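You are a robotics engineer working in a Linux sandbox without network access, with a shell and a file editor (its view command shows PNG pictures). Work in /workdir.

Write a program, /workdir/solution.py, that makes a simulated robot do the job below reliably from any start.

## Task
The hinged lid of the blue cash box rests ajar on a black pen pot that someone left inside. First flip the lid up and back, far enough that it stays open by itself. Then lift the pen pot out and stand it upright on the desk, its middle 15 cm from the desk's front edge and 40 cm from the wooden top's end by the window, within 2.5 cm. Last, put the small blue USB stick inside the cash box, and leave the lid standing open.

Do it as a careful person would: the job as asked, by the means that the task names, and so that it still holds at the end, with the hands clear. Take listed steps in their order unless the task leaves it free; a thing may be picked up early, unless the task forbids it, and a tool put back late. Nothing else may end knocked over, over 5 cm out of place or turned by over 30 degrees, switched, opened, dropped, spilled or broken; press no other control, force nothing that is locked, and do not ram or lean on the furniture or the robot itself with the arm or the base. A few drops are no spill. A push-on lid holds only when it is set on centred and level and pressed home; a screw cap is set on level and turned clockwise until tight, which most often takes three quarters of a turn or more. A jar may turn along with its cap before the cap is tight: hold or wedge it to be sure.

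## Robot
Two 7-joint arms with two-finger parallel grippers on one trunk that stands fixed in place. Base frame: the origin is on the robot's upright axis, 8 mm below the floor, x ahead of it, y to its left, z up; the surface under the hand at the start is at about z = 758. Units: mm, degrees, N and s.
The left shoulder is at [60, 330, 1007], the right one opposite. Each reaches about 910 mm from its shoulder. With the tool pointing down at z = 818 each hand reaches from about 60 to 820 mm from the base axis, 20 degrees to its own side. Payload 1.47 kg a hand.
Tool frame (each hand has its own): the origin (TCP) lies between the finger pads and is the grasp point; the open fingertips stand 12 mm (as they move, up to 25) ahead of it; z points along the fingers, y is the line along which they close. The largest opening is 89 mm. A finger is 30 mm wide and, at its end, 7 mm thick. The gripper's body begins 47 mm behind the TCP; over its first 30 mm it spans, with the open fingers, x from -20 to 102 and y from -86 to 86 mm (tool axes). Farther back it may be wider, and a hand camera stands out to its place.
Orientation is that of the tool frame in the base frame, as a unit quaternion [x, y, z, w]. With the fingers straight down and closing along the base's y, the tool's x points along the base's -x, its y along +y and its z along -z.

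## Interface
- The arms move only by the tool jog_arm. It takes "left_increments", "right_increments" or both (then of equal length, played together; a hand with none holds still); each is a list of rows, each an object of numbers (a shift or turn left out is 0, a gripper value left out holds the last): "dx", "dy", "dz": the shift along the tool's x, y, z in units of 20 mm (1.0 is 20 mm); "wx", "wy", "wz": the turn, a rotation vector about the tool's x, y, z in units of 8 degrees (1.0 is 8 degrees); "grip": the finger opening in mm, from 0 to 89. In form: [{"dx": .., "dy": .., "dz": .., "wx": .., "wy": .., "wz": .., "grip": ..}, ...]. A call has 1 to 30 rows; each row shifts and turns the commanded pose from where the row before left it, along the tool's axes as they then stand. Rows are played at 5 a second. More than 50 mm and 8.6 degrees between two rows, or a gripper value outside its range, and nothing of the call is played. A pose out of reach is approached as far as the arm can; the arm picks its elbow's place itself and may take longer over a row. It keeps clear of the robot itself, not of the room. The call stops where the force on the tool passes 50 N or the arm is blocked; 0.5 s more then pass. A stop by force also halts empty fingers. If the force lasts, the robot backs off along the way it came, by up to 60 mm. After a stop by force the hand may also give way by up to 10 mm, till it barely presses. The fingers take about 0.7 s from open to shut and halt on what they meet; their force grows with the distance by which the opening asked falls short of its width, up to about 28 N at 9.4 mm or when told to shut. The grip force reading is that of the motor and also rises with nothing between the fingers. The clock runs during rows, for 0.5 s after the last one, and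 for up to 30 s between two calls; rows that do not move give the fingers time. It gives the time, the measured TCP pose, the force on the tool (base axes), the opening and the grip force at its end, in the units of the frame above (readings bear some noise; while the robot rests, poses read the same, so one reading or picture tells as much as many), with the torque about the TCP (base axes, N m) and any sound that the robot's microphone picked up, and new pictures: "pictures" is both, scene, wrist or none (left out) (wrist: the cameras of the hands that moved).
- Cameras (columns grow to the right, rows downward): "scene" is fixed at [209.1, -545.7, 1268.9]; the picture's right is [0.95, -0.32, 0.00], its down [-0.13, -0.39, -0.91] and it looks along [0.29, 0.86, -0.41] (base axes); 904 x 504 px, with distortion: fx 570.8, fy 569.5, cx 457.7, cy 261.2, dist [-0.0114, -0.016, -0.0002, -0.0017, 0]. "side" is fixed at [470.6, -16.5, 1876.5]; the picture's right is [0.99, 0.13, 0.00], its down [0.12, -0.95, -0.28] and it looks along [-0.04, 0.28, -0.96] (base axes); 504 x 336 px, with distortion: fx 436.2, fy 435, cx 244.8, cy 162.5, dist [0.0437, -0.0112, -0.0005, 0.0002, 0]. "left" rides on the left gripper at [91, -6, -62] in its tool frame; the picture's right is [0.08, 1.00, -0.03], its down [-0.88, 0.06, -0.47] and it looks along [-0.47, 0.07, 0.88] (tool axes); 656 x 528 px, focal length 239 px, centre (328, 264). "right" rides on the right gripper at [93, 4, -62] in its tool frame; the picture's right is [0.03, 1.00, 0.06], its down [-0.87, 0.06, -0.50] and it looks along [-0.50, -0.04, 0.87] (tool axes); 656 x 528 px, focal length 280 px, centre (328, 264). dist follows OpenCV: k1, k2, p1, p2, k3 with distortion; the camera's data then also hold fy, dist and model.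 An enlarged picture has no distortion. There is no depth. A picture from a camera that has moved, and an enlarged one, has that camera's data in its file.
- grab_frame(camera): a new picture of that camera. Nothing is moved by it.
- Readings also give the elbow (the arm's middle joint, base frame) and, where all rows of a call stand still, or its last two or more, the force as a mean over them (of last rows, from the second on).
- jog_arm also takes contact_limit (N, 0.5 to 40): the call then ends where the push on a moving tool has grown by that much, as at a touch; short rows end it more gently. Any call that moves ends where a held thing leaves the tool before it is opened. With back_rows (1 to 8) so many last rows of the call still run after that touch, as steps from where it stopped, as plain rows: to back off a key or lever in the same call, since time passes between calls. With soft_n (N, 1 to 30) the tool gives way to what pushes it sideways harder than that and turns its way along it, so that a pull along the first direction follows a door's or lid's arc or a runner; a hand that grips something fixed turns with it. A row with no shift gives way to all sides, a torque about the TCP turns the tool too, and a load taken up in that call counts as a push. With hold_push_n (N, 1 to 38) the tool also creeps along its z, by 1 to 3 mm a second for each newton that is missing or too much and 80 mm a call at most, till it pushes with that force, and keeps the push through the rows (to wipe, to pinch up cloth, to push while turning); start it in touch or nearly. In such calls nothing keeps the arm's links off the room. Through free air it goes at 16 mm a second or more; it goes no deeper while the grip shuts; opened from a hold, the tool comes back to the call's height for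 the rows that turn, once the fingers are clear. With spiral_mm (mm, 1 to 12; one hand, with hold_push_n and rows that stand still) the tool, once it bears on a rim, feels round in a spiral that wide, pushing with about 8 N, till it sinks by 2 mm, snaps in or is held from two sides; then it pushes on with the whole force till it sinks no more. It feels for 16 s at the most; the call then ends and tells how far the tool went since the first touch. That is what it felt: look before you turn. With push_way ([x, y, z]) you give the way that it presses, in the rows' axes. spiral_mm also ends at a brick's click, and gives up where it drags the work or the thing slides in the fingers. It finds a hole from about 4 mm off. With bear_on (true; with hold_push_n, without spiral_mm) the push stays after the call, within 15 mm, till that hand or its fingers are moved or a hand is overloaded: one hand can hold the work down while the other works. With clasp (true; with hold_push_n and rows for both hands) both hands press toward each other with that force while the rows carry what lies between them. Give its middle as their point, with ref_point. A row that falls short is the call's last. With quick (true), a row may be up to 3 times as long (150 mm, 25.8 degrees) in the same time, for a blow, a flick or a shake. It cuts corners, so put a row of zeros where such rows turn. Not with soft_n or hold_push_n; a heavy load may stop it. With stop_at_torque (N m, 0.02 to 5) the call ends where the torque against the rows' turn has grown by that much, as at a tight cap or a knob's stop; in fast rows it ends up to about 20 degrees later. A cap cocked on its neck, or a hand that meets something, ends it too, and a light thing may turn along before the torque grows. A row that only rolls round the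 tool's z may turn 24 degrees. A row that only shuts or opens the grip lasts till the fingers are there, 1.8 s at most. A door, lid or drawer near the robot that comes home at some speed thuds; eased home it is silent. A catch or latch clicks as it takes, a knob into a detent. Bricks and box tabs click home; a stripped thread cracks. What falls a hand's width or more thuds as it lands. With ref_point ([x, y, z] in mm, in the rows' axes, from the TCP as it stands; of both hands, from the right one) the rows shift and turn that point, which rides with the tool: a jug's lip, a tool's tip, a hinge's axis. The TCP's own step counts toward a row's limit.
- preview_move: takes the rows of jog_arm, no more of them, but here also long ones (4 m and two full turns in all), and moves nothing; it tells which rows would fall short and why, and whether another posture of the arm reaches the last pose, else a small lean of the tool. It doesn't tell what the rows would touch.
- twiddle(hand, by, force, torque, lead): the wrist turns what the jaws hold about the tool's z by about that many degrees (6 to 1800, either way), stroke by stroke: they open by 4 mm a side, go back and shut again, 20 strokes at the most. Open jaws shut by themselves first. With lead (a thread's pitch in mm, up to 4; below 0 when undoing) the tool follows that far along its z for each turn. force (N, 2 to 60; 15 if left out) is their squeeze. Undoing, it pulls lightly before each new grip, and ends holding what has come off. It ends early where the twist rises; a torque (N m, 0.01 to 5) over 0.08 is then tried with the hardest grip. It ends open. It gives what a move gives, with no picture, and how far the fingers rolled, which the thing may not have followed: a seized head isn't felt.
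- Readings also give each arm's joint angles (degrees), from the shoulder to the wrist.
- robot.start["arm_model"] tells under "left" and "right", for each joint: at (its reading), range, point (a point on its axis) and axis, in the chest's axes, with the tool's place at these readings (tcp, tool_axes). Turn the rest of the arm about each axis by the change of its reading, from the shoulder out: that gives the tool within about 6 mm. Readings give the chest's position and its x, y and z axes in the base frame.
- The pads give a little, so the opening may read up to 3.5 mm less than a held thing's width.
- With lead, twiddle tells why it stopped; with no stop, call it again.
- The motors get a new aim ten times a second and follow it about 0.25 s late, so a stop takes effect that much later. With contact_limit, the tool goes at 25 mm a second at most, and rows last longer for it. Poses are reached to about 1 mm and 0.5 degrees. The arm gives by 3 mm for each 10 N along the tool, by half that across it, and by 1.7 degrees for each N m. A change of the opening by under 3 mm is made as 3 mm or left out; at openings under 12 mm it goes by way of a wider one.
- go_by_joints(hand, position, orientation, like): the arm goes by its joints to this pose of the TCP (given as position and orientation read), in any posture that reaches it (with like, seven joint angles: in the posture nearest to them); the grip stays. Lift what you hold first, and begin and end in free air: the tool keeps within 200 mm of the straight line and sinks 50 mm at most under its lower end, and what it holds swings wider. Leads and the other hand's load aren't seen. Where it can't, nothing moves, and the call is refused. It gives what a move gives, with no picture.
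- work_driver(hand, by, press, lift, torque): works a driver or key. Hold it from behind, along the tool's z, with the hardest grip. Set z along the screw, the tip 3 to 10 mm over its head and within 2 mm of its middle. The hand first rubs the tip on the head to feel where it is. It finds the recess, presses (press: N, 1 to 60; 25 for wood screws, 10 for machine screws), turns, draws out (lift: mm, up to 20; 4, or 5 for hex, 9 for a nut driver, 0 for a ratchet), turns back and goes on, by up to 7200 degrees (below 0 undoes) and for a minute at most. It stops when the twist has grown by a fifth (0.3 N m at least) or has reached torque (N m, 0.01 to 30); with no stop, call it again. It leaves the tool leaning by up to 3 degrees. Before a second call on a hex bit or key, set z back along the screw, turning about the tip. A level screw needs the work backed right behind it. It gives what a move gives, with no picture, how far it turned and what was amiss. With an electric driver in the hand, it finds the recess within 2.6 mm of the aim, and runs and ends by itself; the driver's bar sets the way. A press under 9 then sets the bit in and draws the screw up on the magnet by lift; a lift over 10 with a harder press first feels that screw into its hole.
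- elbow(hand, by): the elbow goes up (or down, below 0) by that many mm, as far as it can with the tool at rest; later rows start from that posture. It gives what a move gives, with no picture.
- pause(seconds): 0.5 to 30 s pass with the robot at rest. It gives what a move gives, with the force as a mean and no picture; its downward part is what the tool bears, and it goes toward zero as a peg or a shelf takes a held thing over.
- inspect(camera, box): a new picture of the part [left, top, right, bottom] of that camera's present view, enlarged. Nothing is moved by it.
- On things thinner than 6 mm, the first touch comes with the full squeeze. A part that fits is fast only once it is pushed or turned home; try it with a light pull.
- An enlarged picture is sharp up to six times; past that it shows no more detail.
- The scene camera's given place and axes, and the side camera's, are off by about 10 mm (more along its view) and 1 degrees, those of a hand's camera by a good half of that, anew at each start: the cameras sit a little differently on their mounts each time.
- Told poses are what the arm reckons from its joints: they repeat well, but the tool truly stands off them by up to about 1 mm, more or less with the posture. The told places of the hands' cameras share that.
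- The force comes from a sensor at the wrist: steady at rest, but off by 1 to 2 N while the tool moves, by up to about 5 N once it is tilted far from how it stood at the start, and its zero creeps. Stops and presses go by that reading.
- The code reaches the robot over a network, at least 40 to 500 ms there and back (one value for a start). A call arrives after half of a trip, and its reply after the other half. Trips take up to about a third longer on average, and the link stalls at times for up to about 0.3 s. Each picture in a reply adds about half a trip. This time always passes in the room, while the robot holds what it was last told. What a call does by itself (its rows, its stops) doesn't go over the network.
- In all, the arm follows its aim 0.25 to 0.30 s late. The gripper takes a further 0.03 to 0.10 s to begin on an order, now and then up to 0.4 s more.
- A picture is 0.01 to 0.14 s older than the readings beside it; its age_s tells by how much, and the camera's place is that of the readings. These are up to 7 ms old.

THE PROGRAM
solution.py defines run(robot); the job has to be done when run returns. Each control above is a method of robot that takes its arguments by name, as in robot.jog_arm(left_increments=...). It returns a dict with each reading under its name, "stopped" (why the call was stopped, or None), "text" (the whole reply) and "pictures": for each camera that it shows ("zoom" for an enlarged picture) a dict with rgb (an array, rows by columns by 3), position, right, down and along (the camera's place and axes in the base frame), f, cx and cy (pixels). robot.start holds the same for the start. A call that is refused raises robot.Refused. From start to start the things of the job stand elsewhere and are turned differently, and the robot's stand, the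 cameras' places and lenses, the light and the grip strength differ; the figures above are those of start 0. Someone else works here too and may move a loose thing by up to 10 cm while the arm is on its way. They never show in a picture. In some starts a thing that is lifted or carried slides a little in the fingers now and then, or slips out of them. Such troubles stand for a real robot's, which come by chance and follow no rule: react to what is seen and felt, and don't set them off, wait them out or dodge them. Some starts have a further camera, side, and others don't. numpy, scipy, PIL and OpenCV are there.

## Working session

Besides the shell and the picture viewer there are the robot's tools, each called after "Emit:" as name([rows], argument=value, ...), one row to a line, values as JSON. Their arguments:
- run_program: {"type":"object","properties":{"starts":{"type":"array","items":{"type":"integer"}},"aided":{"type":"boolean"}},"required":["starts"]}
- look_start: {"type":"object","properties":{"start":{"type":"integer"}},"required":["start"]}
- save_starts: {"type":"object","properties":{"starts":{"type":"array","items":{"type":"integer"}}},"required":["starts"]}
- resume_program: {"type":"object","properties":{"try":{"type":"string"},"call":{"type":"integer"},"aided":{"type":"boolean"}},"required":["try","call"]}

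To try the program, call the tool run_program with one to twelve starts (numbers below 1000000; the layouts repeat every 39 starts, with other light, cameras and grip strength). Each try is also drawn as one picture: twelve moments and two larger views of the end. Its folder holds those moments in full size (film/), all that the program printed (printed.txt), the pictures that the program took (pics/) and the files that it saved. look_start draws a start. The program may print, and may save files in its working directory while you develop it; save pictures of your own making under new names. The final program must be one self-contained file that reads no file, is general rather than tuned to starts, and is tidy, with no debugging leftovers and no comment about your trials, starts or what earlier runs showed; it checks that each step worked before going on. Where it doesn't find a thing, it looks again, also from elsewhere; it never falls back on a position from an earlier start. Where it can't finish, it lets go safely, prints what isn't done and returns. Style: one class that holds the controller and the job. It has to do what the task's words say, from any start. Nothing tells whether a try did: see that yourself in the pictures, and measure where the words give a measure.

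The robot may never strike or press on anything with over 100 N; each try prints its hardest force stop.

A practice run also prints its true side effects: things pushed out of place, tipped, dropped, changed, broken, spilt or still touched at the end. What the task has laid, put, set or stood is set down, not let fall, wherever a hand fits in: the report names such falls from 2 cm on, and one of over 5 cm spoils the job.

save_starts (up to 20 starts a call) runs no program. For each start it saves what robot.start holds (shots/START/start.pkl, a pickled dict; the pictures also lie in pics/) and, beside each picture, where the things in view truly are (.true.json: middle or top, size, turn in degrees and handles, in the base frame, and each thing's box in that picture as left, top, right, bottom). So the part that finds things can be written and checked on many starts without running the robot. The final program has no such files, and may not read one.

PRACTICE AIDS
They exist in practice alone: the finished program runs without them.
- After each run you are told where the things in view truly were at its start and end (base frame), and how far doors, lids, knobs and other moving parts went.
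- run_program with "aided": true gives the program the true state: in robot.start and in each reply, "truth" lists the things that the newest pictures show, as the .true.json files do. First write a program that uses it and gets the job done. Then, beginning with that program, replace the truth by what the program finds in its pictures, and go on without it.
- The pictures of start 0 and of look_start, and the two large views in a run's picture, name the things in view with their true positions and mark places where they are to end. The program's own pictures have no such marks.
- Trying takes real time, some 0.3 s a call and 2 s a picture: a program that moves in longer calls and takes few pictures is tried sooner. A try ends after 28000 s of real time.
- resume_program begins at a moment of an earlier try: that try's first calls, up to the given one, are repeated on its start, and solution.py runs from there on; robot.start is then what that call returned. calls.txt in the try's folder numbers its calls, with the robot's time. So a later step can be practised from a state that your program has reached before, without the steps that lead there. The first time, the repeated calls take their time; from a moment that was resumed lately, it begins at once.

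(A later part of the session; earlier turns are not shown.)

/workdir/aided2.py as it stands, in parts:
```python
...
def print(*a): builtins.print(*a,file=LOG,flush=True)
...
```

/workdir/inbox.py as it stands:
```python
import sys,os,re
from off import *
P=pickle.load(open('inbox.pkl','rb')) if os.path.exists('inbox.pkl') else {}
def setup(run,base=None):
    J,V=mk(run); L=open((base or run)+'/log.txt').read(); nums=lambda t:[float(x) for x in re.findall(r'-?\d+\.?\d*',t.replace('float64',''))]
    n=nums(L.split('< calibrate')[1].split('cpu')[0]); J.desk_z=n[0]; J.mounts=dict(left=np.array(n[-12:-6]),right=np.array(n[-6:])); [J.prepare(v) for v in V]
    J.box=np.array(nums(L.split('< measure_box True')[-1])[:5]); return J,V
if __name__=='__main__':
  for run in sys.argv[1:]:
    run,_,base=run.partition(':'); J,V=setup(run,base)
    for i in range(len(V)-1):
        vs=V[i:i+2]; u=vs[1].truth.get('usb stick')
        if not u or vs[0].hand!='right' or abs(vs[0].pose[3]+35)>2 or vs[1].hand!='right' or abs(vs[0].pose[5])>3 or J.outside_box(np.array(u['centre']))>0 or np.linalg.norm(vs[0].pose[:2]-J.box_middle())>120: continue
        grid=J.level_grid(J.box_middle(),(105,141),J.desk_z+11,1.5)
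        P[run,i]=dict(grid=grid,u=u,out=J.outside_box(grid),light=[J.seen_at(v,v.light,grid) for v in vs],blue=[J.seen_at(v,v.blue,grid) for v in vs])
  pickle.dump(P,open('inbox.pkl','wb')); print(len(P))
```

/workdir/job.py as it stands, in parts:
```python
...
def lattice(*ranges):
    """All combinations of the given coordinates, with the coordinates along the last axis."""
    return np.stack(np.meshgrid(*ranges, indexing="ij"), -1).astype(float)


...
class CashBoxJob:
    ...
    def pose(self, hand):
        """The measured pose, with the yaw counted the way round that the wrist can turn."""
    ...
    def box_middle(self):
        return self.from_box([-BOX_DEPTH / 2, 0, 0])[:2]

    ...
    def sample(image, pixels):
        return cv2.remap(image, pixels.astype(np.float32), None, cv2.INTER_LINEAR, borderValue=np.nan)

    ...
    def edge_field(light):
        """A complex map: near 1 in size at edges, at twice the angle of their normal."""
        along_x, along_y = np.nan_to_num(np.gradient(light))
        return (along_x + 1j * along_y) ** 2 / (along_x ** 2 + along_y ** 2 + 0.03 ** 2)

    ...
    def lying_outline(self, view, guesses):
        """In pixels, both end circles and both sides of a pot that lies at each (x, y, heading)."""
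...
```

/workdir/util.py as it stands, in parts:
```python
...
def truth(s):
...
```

View /workdir/runs/021_start28/film.png

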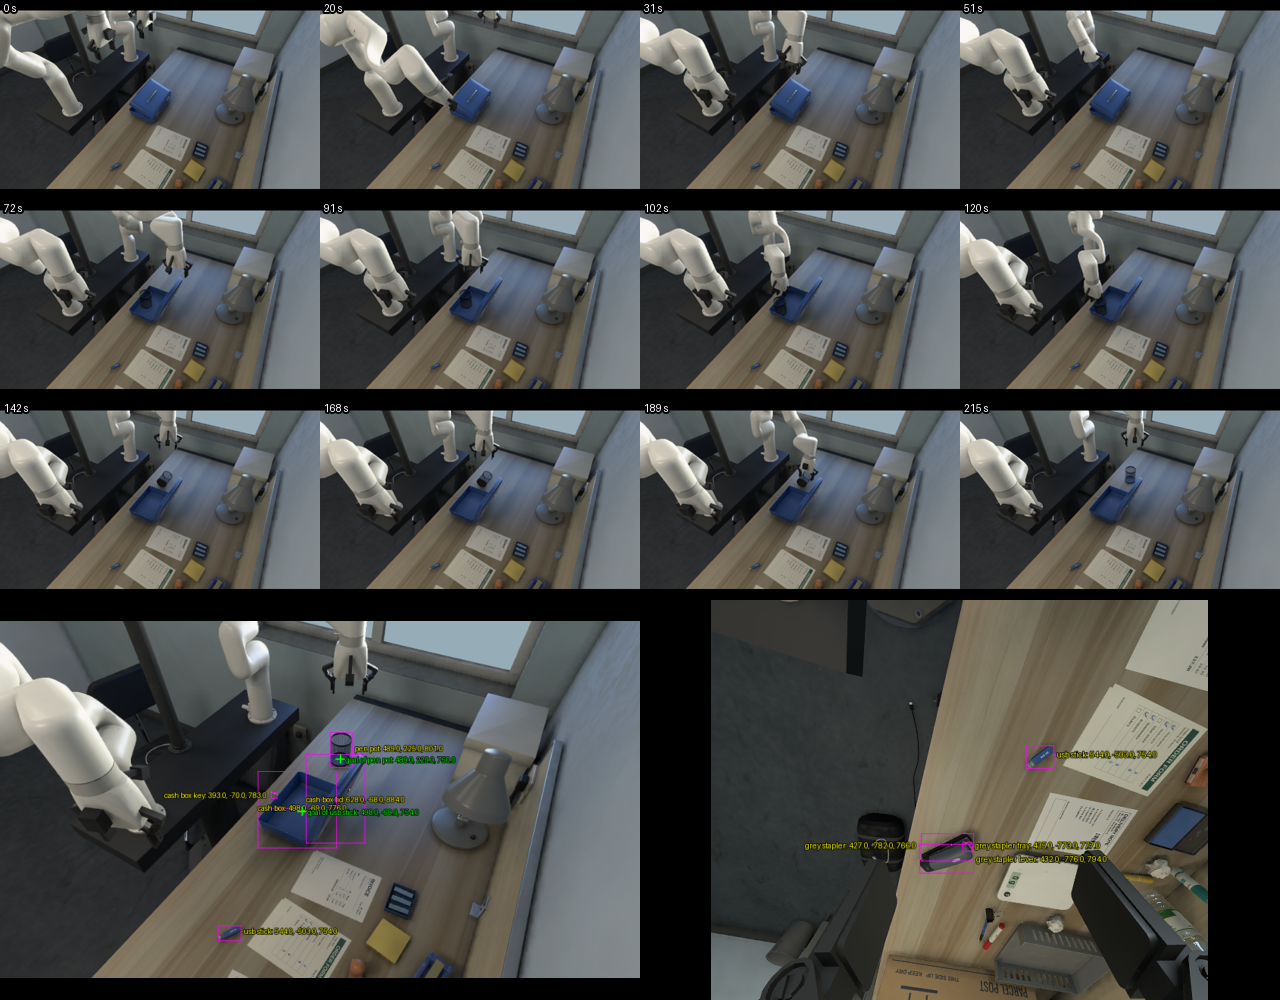

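```bash
cd /workdir && cat > offpot2.py <<'E'
from inbox import *
from job import lattice
from multiprocessing import Pool
cv2.setNumThreads(1)
def parts(J,view,guesses,mode):
    field=J.edge_field(view.light.T).T
    if mode: field=field*(cv2.erode(np.nan_to_num(view.blue),np.ones((5,5)))<0.2)
    field=cv2.GaussianBlur(np.dstack([field.real,field.imag]),(0,0),2); o=[]
    for curve in J.lying_outline(view,guesses):
        n=np.angle(np.gradient(curve,axis=1)@(1j,-1)); o.append((np.nan_to_num(J.sample(field,curve))@(1,1j)*np.exp(-2j*n)).real.mean(1))
    return np.array(o)
def one(run):
    run,_,base=run.partition(':'); J,V=setup(run,base); o=[]
    for i in range(0 if base else 12,len(V)-1):
        vs=V[i:i+2]; u=vs[1].truth.get('pen pot')
        if not u or abs(abs(vs[0].pose[3])-35)>2 or vs[1].hand!=vs[0].hand: continue
        near=vs[0].pose[:2]+(10,0); d=np.linalg.norm(near-u['centre'][:2])
        if u['tilt']<3 and (d<230 or np.linalg.norm(near-J.box_middle())>15): continue
        J.pot=NS(radius=u['size'][0]/2+1,height=u['size'][2]-2)
        sh=np.arange(-160,160,5); G=np.r_[near,90]+lattice(sh,sh,range(-90,90,12)).reshape(-1,3); true=(np.linalg.norm(G[:,:2]-u['centre'][:2],axis=1)<25); r=[]
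        for mode in (0,1):
            P=np.hstack([np.mean([parts(J,v,g,mode) for v in vs],0) for g in np.array_split(G,4)])
            for S in (P.mean(0),P[:2].mean(0)*0.7+P[2:].mean(0)*0.3,(P.mean(0)+P[:2].min(0))/2):
                r.append('%2.0f/%2.0f'%(100*S[true].max() if true.any() else 0,100*S[~true].max()))
        o.append('%4s d%3.0f '%(run[14:],d)+' '.join(r))
    return '\n'.join(o)
with Pool(4) as p: print('\n'.join(p.map(one,sys.argv[1:])))
E
nproc; python3 offpot2.py runs/020_start{14,33,35,19} runs/018_start{148,41,63,65,70,34} runs/021_start28:runs/020_start28; python3 mk.py runs/020_start35 b3.txt
```

```text
2
  14 d126 29/25 27/21 23/14 24/22 23/16 19/12
  14 d  1 32/21 31/18 27/16 23/21 22/20 19/17
  33 d 95 23/18 21/15 20/11 16/18 16/15 16/10
  33 d  0 24/21 22/18 20/14 20/20 18/17 17/13
  35 d101 31/20 28/17 22/16 18/17 17/14 12/ 8
  35 d  0 34/21 30/16 28/15 21/16 19/13 18/11
  19 d 80 45/29 44/30 40/14 45/22 44/23 40/12
  19 d  0 40/19 39/17 36/13 40/15 39/14 36/11
 148 d141 20/13 18/12 15/ 8 20/13 18/12 15/ 8
 148 d155 24/22 25/20 22/11 24/20 25/17 22/11
 148 d281  0/24  0/24  0/12  0/19  0/15  0/10
 148 d192 16/12 17/12 16/10 16/12 17/12 16/10
  41 d296  0/19  0/16  0/12  0/17  0/12  0/10
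  63 d295  0/19  0/19  0/12  0/17  0/13  0/ 9
  65 d291  0/18  0/15  0/14  0/17  0/12  0/10
  70 d301  0/23  0/19  0/10  0/20  0/17  0/10
  34 d286  0/17  0/17  0/13  0/16  0/12  0/10
  28 d250  0/23  0/21  0/14  0/15  0/19  0/ 9
  28 d102 32/20 31/18 28/11 32/19 31/16 28/10
```

Emit:
resume_program(try="020_start35", call=81, aided=true)

```text
start 35: the program ran to its end; ended at 225 s after 31 calls; force stops 0; side effects: none; picture: runs/022_start35/film.png
truly, at the start (base frame, mm): cash box lid middle [412.0, 46.0, 847.0], turned to 19.2 degrees (shut 0.0, open 105.0); pen pot middle [370.0, 49.0, 798.0], turned -94.0 degrees; left desk end top [539.0, 489.0, 743.0], turned -95.0 degrees; usb stick middle [224.0, -211.0, 747.0], turned -38.0 degrees; cash box key middle [297.0, 54.0, 776.0], turned to 0.0 degrees (shut 0.0, open 90.0); cash box middle [402.0, 47.0, 770.0], turned -94.0 degrees
truly, at the end (base frame, mm): cash box lid middle [532.0, 37.0, 877.0], turned to 105.0 degrees (shut 0.0, open 105.0); pen pot middle [406.0, 353.0, 794.0], turned -64.0 degrees; left desk end top [539.0, 489.0, 743.0], turned -95.0 degrees; usb stick middle [224.0, -211.0, 747.0], turned -38.0 degrees; cash box top [402.0, 47.0, 747.0], turned -94.0 degrees; grey stapler lever middle [265.0, -630.0, 787.0], turned to -0.0 degrees (shut 0.0, open 10.0); delivery note middle [558.0, -523.0, 743.0], its own corners [[454.0, -448.0, 743.0], [453.0, -596.0, 743.0], [663.0, -598.0, 743.0], [664.0, -450.0, 743.0]], 100% lying open; grey stapler tray middle [269.0, -629.0, 770.0], slid to 0.2 (shut 0.0, open 82.0); order form bottom sheet middle [569.0, -327.0, 743.0], its own corners [[475.0, -239.0, 743.0], [455.0, -386.0, 743.0], [663.0,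 -415.0, 743.0], [683.0, -268.0, 743.0]], 100% lying open; order form top sheet middle [572.0, -323.0, 744.0], its own corners [[481.0, -233.0, 744.0], [457.0, -379.0, 744.0], [664.0, -413.0, 744.0], [688.0, -267.0, 744.0]], 100% lying open; grey stapler middle [258.0, -632.0, 759.0], turned -75.0 degrees; cash box key middle [297.0, 55.0, 776.0], turned to 0.0 degrees (shut 0.0, open 90.0); cash box middle [402.0, 47.0, 770.0], turned -94.0 degrees; letter scale tare button middle [481.0, -752.0, 762.0], slid to -0.0 (shut 0.0, open 2.0)
truly, parts that move: cash box lid turns from 0 (shut) to 105 (open) degrees: 19.2 at the start, 19.2 to 105 on the way, 105 at the end; cash box key turns from 0 (shut) to 90 (open) degrees: 0 at the start, 0 to 0 on the way, 0 at the end; drawer key turns from 0 (shut) to 90 (open) degrees: 0 at the start, 0 to 0 on the way, 0 at the end; top drawer slides from 0 (shut) to 350 (open) mm: 0 at the start, 0 to 0 on the way, 0 at the end; grey stapler lever turns from 0 (shut) to 10 (open) degrees: -0 at the start, -0 to -0 on the way, -0 at the end; grey stapler tray slides from 0 (shut) to 82 (open) mm: 0.2 at the start, 0.2 to 0.2 on the way, 0.2 at the end; letter scale tare button slides from 0 (shut) to 2 (open) mm: -0 at the start, -0 to -0 on the way, -0 at the end
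```

```bash
cd /workdir && wc -l job.py && sed -n 1,420p job.py
```

```text
1034 job.py
"""Open the cash box, stand the pen pot on the desk and lay the USB stick in the box.

Lengths are in mm and angles in degrees, in the robot's base frame. A tool pose is the array
[x, y, z, yaw, lean x, lean y]: fingers down, turned by yaw, then leant by a level rotation vector.
The box's frame lies on the desk under the middle of its hinge, with x towards its back.
"""

import contextlib
import itertools
from types import SimpleNamespace

import cv2
import numpy as np
from scipy.optimize import least_squares
from scipy.spatial.transform import Rotation

# The task.
GOAL_FROM_FRONT, GOAL_FROM_END = 150, 400
GOAL_AIM, GOAL_LIMIT = 12, 22
ROUGH_DESK_Z = 755
ATTEMPTS = 7

# The robot.
SIDE = {"left": 1, "right": -1}
POT_HAND = "left"  # the one on the window's side
SHOULDER = (60, 330)
ROW_KEYS = ("dx", "dy", "dz", "wx", "wy", "wz")
ROWS_PER_CALL = 30
FREE_STEP, CARRY_STEP, TOUCH_STEP = 35, 22, 2  # mm a row
TOUCH_FORCE, GUARD_FORCE = 4, 12
FULLY_OPEN = 89
TRAVEL_HEIGHT = 280  # of the TCP over the desk; clears the open lid
FINGER_PROFILE = ((0, 15, 35, 45, 52, 60), (7, 9, 13, 22, 30, 35))  # height over tip, thickness
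HAND_BLOCKS = (((-40, 40), (-56, 56), (-200, -60)),  # body, camera and rear housing, in tool axes
               ((40, 112), (-24, 24), (-140, -44)),
               ((-76, -40), (-24, 24), (-170, -100)))

# The shapes of the things; their places and sizes are measured.
BOX_DEPTH, BOX_HALF_WIDTH, BOX_WALL, BOX_TAPER, BOX_FLOOR = 168, 124, 52, 6.5, 4
HINGE_HEIGHT, LID_SKIRT, LID_TOP, LID_INSET = 54, 20, 27, 9
LID_BLOCK = ((-BOX_DEPTH - 10, -BOX_HALF_WIDTH - 3, -3), (3, BOX_HALF_WIDTH + 3, LID_TOP))
LOCK_BLOCK = ((-BOX_DEPTH - 42, -8, 18), (-BOX_DEPTH + 14, 8, 48))  # with its key
LID_STAYS_OPEN, LID_RELEASE = 92, 102
STICK_LENGTH, STICK_WIDTH = 58, 18
BESIDE_BOX = 215  # from the box's middle; farther out, the hand and its load pass the walls freely


def rotation(axis, angle):
    return Rotation.from_euler(axis, angle, degrees=True).as_matrix()


def make_pose(point, yaw, lean=(0, 0)):
    return np.r_[point, yaw, lean[:2]].astype(float)


def leant_pose(point, yaw, roll, pitch):
    """A pose that is rolled along the fingers' closing line and pitched across it."""
    return make_pose(point, yaw, rotation("z", yaw) @ [roll, pitch, 0])


def shifted(pose, shift):
    return pose + np.r_[shift, 0, 0, 0]


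def at_height(pose, z):
    return np.r_[pose[:2], z, pose[3:]]


def tool_axes(pose):
    lean = Rotation.from_rotvec(np.r_[pose[4:], 0], degrees=True).as_matrix()
    return lean @ rotation("z", pose[3]) @ np.diag([-1, 1, -1])


def backed(pose, distance):
    """The pose drawn back along the tool."""
    return shifted(pose, -distance * tool_axes(pose)[:, 2])


def filled_in(poses):
    return np.vstack([np.linspace(before, after, 6) for before, after in zip(poses, poses[1:])])


def lattice(*ranges):
    """All combinations of the given coordinates, with the coordinates along the last axis."""
    return np.stack(np.meshgrid(*ranges, indexing="ij"), -1).astype(float)


def mean_of_seen(layers):
    """The mean over the layers that are not NaN at each place."""
    count = np.isfinite(layers).sum(0)
    return np.where(count > 0, np.nansum(layers, 0) / np.maximum(count, 1), np.nan)


class CashBoxJob:
    """The controller and the job. A step that cannot be finished raises RuntimeError."""

    def __init__(self, robot):
        self.robot = robot
        self.state = robot.start
        self.mounts = {hand: np.zeros(6) for hand in SIDE}  # corrections of the hands' cameras
        self.desk_z = ROUGH_DESK_Z
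        self.desk_corner = None  # where the front edge meets the window end
        self.desk_axes = None
        self.box = None  # hinge x, hinge y, yaw, lid angle, scale
        self.pot = None
        self.stick = None
        self.loaded_hand = None

    # ---------------------------------------------------------------- the job

    def run(self):
        steps = [("find the cash box and the desk's edges", self.survey),
                 ("open the lid", self.open_lid),
                 ("stand the pen pot on its place", self.move_pot),
                 ("put the USB stick into the box", self.stow_stick),
                 ("confirm that everything stayed in place", self.confirm)]
        try:
            while steps:
                steps[0][1]()
                steps.pop(0)
            print("Done: the lid stands open, the pen pot is on its place, the stick is in the box.")
        except Exception as problem:
            print(f"Not done: {'; '.join(name for name, _ in steps)}. Reason: {problem}")
            self.let_go()

    def survey(self):
        """Look at the desk from several sides, calibrate the cameras and measure the scene."""
        views = [self.make_view(hand, self.robot.start) for hand in SIDE]
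        middle = self.rough_box_place(views)
        for hand, y in (("right", -200), ("left", 200), ("right", -450), ("left", 450)):
            if middle is None:
                views.append(self.look_from(hand, (380, y), 350, 40))
                middle = self.rough_box_place(views[-1:])
        if middle is None:
            raise RuntimeError("the cash box is nowhere to be seen")
        for hand, offset, height, yaw, lean in (("right", (-60, -160), 280, 25, (0, 0)),
                                                ("right", (0, -260), 230, 35, (0, -15)),
                                                ("right", (40, -330), 280, 165, (0, -22)),
                                                ("right", (30, -260), 300, 90, (20, 0)),
                                                ("left", (-40, 40), 280, 25, (0, 0)),
                                                ("left", (0, 0), 300, 90, (-22, 0)),
                                                ("left", (0, 60), 280, 175, (0, -22)),
                                                ("left", (0, 460), 280, 90, (0, 0))):
            views.append(self.look_from(hand, middle + offset, height, yaw, lean))
        self.calibrate(views)
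        self.locate_box(views)
        self.locate_desk(views)
        self.stick = self.detect_stick(views)

    def open_lid(self):
        """The arm farther from the box does this: the nearer one cannot fold up enough."""
        hand = "left" if self.from_box([-BOX_DEPTH, 0, 0])[1] < 0 else "right"
        for offset in (82, 68, -82, 95):
            if self.box[3] < LID_STAYS_OPEN:
                self.swing_lid(hand, SIDE[hand] * offset)
                self.locate_box(self.look_around(hand, self.box_middle()))
        if self.box[3] < LID_STAYS_OPEN:
            raise RuntimeError("the lid does not stay open")

    def fork_pose(self, hand, offset, angle, opening, gap=0, depth=20):
        """The pose with the lower finger gap under the lid's front edge and depth past it."""
        pitch = np.interp(angle, (10, 105), (35, 82))
        yaw = self.box[2]
        edge = self.from_box(rotation("y", angle) @ [-BOX_DEPTH, offset, 0] + [0, 0, HINGE_HEIGHT])
        reach = [depth - self.tip_length(opening), 0, opening / 2 - gap]
        return make_pose(edge + rotation("z", yaw) @ rotation("y", pitch) @ reach,
                         yaw + SIDE[hand] * 90, rotation("z", yaw) @ [0, pitch - 90, 0])

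    def swing_lid(self, hand, offset):
        """Take the lid's edge loosely between the fingers: one lifts it, the other eases it back."""
        ajar, wide, narrow = self.box[3], 60, 46
        gap = np.clip(0.45 * BOX_DEPTH * np.radians(ajar) - 4.5, 2, 10)
        ready = self.fork_pose(hand, offset, ajar, wide, gap, depth=-25)
        inserted = self.fork_pose(hand, offset, ajar, wide, gap)
        above = make_pose(self.from_box([-BOX_DEPTH - 60, offset, 220]), ready[3], ready[4:] / 2)
        arc = [self.fork_pose(hand, offset, angle, narrow)
               for angle in np.linspace(ajar + 2, LID_RELEASE, 28)]
        self.travel(hand, above, grip=wide)
        if not self.reachable(hand, [ready, inserted, *arc[::3]]):
            return
        if self.move(hand, [ready], CARRY_STEP) and self.move(hand, [inserted], limit=TOUCH_FORCE + 2):
            if self.move(hand, arc, grip=narrow, limit=GUARD_FORCE):
                self.set_grip(hand, wide)
                self.set_grip(hand, FULLY_OPEN)
                self.move(hand, [shifted(arc[-1], -50 * tool_axes(arc[-1])[:, 2])], limit=GUARD_FORCE)
                return
            reached = np.argmin(np.linalg.norm(np.array(arc) - self.pose(hand), axis=1))
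            self.move(hand, arc[reached::-1], limit=2 * GUARD_FORCE)
            self.move(hand, [inserted], grip=wide, limit=GUARD_FORCE)
        self.move(hand, [ready], limit=GUARD_FORCE)
        self.move(hand, [above], CARRY_STEP)

    def move_pot(self):
        """Take the pot from wherever it is until it has been set down on its place."""
        near, stood = self.box_middle(), False
        for _ in range(ATTEMPTS):
            self.locate_pot(near)
            if stood and self.pot_error() < GOAL_AIM:
                return
            grasp = self.plan_moving_pot() if self.pot.standing else self.plan_righting_pot()
            stood = self.grip_pot(grasp) and self.carry(POT_HAND, grasp.way)
            near = self.goal() if stood else self.pose(POT_HAND)[:2]
        self.locate_pot(near)
        if self.pot_error() > GOAL_LIMIT:
            raise RuntimeError("the pen pot could not be stood on its place")

    def grip_pot(self, grasp):
        above = backed(grasp.pose, 65)
        self.travel(POT_HAND, above, grip=grasp.opening)
        if self.move(POT_HAND, [grasp.pose], limit=TOUCH_FORCE + 2):
            if self.shut(POT_HAND):
                return True
            self.set_grip(POT_HAND, grasp.opening)
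        self.move(POT_HAND, [above], CARRY_STEP)
        return False

    def stow_stick(self):
        """Take the stick from wherever it lies until it is laid in the box, the same side up."""
        self.locate_stick(self.stick.place if self.stick else self.turning_place())
        label_was_up, has_fallen, laid = self.stick.label_up, False, False
        turns_left, blocked = 6, set()
        for _ in range(2 * ATTEMPTS):
            hand, plan = self.hand_for(self.stick.place), None
            if has_fallen and label_was_up and not self.stick.label_up and turns_left:
                plan, turns_left = self.plan_turning_over(hand, blocked), turns_left - 1
            if plan is None and not (laid and self.stick.inside):
                plan = self.plan_stowing(hand, blocked)
            if plan is None:
                break
            gripped = self.grip_stick(hand, plan, blocked)
            laid = gripped and self.carry(hand, plan.way)
            has_fallen |= gripped and not laid
            self.locate_stick(self.pose(hand)[:2] if gripped else self.stick.place)
        if not self.stick.inside:
            raise RuntimeError("the USB stick could not be picked up and carried")

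    def grip_stick(self, hand, grasp, blocked):
        """Feel for the surface with the fingertips, then shut them just above it."""
        self.travel(hand, backed(grasp.pose, 70), grip=grasp.opening)
        self.move(hand, [backed(grasp.pose, 8)], limit=TOUCH_FORCE + 2)
        self.touch_down(hand, shifted(grasp.pose, (0, 0, -5)))
        touched = self.pose(hand)[2]
        if touched < grasp.pose[2] + 5:
            growth = self.tip_depth(grasp.pose, grasp.width) - self.tip_depth(grasp.pose, grasp.opening)
            self.move(hand, [at_height(grasp.pose, touched + growth + 0.6)])
            if self.shut(hand):
                return True
        else:
            blocked.add(grasp.key)
        self.move(hand, [backed(grasp.pose, 70)], CARRY_STEP)
        return False

    def confirm(self):
        """A last look at all three results, with the hands clear of them."""
        views = self.look_around("right", self.box_middle())
        self.locate_box(views)
        stick = self.detect_stick(views)
        self.locate_pot(self.goal())
        if self.box[3] < LID_STAYS_OPEN:
            raise RuntimeError("the lid has fallen shut")
        if self.pot_error() > GOAL_LIMIT:
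            self.move_pot()
        if stick and not stick.inside:
            self.stick = stick
            self.stow_stick()

    def let_go(self):
        """Set down whatever is held and draw both hands up."""
        try:
            if self.loaded_hand:
                self.set_down(self.loaded_hand, at_height(self.pose(self.loaded_hand), self.desk_z + 20))
            for hand in SIDE:
                pose = self.pose(hand)
                if pose[2] < self.desk_z + TRAVEL_HEIGHT:
                    self.move(hand, [at_height(pose, self.desk_z + TRAVEL_HEIGHT)], limit=GUARD_FORCE)
        except self.robot.Refused as refusal:
            print(f"The hands could not be cleared: {refusal}")

    # ---------------------------------------------------------------- moving

    def pose(self, hand):
        """The measured pose, with the yaw counted the way round that the wrist can turn."""
        axes = Rotation.from_quat(self.state[f"{hand}_orientation"]).as_matrix()
        swing = np.cross((0, 0, -1), axes[:, 2])
        sine = np.linalg.norm(swing)
        lean = swing / max(sine, 1e-9) * np.degrees(np.arctan2(sine, -axes[2, 2]))
        closing = Rotation.from_rotvec(-lean, degrees=True).apply(axes[:, 1])
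        yaw = np.degrees(np.arctan2(-closing[0], closing[1]))
        yaw = SIDE[hand] * ((SIDE[hand] * yaw + 20) % 360 - 20)
        return make_pose(self.state[f"{hand}_position"], yaw, lean)

    def rows(self, hand, poses, step, turn=8):
        way = [self.pose(hand)]
        for pose in poses:
            change = pose - way[-1]
            angle = abs(change[3]) + np.linalg.norm(change[4:])
            count = int(np.ceil(max(np.linalg.norm(change[:3]) / step, angle / turn, 1)))
            way.extend(np.linspace(way[-1], pose, count + 1)[1:])
        rows = []
        for before, after in zip(way, way[1:]):
            axes = tool_axes(before)
            twist = Rotation.from_matrix(axes.T @ tool_axes(after)).as_rotvec(degrees=True)
            rows.append(dict(zip(ROW_KEYS, np.r_[(after - before)[:3] @ axes / 20, twist / 8].tolist())))
        return rows

    def play(self, hand, rows, **options):
        """Play the rows; tells whether they ran without a stop."""
        for first in range(0, len(rows), ROWS_PER_CALL):
            options[f"{hand}_increments"] = rows[first:first + ROWS_PER_CALL]
            self.state = self.robot.jog_arm(**options)
            if self.state["stopped"]:
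                return False
        return True

    def move(self, hand, poses, step=FREE_STEP, grip=None, limit=None):
        """Go through the poses, stopping at a push of limit newtons. Tells whether it arrived."""
        rows = self.rows(hand, poses, step)
        if grip is not None:
            rows[0]["grip"] = float(grip)
        if not self.play(hand, rows, **({"contact_limit": limit} if limit else {})):
            return False
        error = self.pose(hand) - poses[-1]
        return np.linalg.norm(error[:3]) < 6 and np.linalg.norm(error[3:]) < 3

    def reachable(self, hand, poses):
        rows = self.rows(hand, poses, step=150, turn=30)[:ROWS_PER_CALL]
        return "fall short" not in self.robot.preview_move(**{f"{hand}_increments": rows})["text"]

    def way_over(self, hand, pose):
        """The way to the pose that passes over everything on the desk."""
        safe = self.desk_z + TRAVEL_HEIGHT
        ends = (self.pose(hand), pose)
        return [at_height(end, safe) for end in ends if end[2] < safe - 2] + [pose]

    def travel(self, hand, pose, grip=None, exact=True):
        """Go to a pose in free air, after the other hand has made room."""
        other = "left" if hand == "right" else "right"
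        room = max(380, 380 + SIDE[other] * pose[1])
        if SIDE[other] * self.pose(other)[1] < room - 30:
            rest = make_pose((400, SIDE[other] * room, self.desk_z + 340), SIDE[other] * 70)
            self.move(other, self.way_over(other, rest))
        self.move(hand, self.way_over(hand, pose))
        if self.state["stopped"]:
            raise RuntimeError(f"the {hand} arm was stopped on its way: {self.state['stopped']}")
        if exact and not self.move(hand, [pose], grip=grip):
            raise RuntimeError(f"the {hand} arm does not reach {pose[:3].round()}")

    def unwind(self, hand):
        """Shoulder and upper arm twist against each other over many moves; turn them back."""
        pose = self.pose(hand)
        if abs(self.state[f"{hand}_joint angles"][2]) > 45 and pose[2] > self.desk_z + TRAVEL_HEIGHT - 10:
            heading = np.degrees(np.arctan2(SHOULDER[1] - SIDE[hand] * pose[1], pose[0] - SHOULDER[0]))
            posture = [heading, -15, 0, 115, 0, 80, heading + SIDE[hand] * pose[3] - 180]
            with contextlib.suppress(self.robot.Refused):
                self.state = self.robot.go_by_joints(
                    hand=hand, position=list(self.state[f"{hand}_position"]),
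                    orientation=list(self.state[f"{hand}_orientation"]), like=[float(angle) for angle in posture])

    def set_grip(self, hand, opening):
        self.play(hand, [{"grip": float(min(opening, FULLY_OPEN))}, {}])

    def holds(self, hand):
        return self.state[f"{hand}_gripper_width"] > 1.5

    def shut(self, hand):
        """Shut the fingers; tells whether they hold something."""
        self.set_grip(hand, 0)
        self.loaded_hand = hand if self.holds(hand) else None
        return self.holds(hand)

    def touch_down(self, hand, lowest):
        """Sink towards the pose until a touch; an early stop has to be confirmed by a second one."""
        previous = np.inf
        for _ in range(6):
            self.move(hand, [lowest], TOUCH_STEP, limit=TOUCH_FORCE - 1)
            height = self.pose(hand)[2]
            if height < lowest[2] + 10 or previous - height < 2:
                return
            previous = height

    def carry(self, hand, way):
        """Carry the held thing along the way and set it down. Tells whether it stayed in the hand."""
        if not self.move(hand, way[:-1], CARRY_STEP) and self.holds(hand):
            if not self.move(hand, way[-2:-1], limit=GUARD_FORCE) and self.holds(hand):
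                raise RuntimeError(f"the way of the {hand} hand is blocked")
        return self.set_down(hand, shifted(way[-1], (0, 0, -7)))

    def set_down(self, hand, lowest):
        """Lower the held thing until it bears, let go and rise. Tells whether it was still held."""
        if self.holds(hand):
            self.touch_down(hand, lowest)
        held = self.holds(hand)
        self.set_grip(hand, self.state[f"{hand}_gripper_width"] + 20)
        self.loaded_hand = None
        self.move(hand, [shifted(self.pose(hand), (0, 0, 50))], CARRY_STEP / 2)
        return held

    # ---------------------------------------------------------------- places and clearances

    def from_box(self, points, box=None):
        x, y, yaw, _, scale = self.box if box is None else box
        return scale * np.asarray(points) @ rotation("z", yaw).T + [x, y, self.desk_z]

    def to_box(self, points):
        x, y, yaw, _, scale = self.box
        return (points - np.array([x, y, self.desk_z])) @ rotation("z", yaw) / scale

    def box_middle(self):
        return self.from_box([-BOX_DEPTH / 2, 0, 0])[:2]

    def outside_box(self, points):
        """The level distance from the box's sloping walls; negative within them."""
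        local = self.to_box(points)
        slope = BOX_TAPER * np.clip(1 - local[..., 2] / BOX_WALL, 0, 1)
        return slope + self.block_distance(local[..., :2], (-BOX_DEPTH, -BOX_HALF_WIDTH), (0, BOX_HALF_WIDTH))

    def floor_under(self, places):
        return self.desk_z + BOX_FLOOR * (self.outside_box(np.insert(places, 2, self.desk_z, -1)) < 0)

    def goal(self):
```

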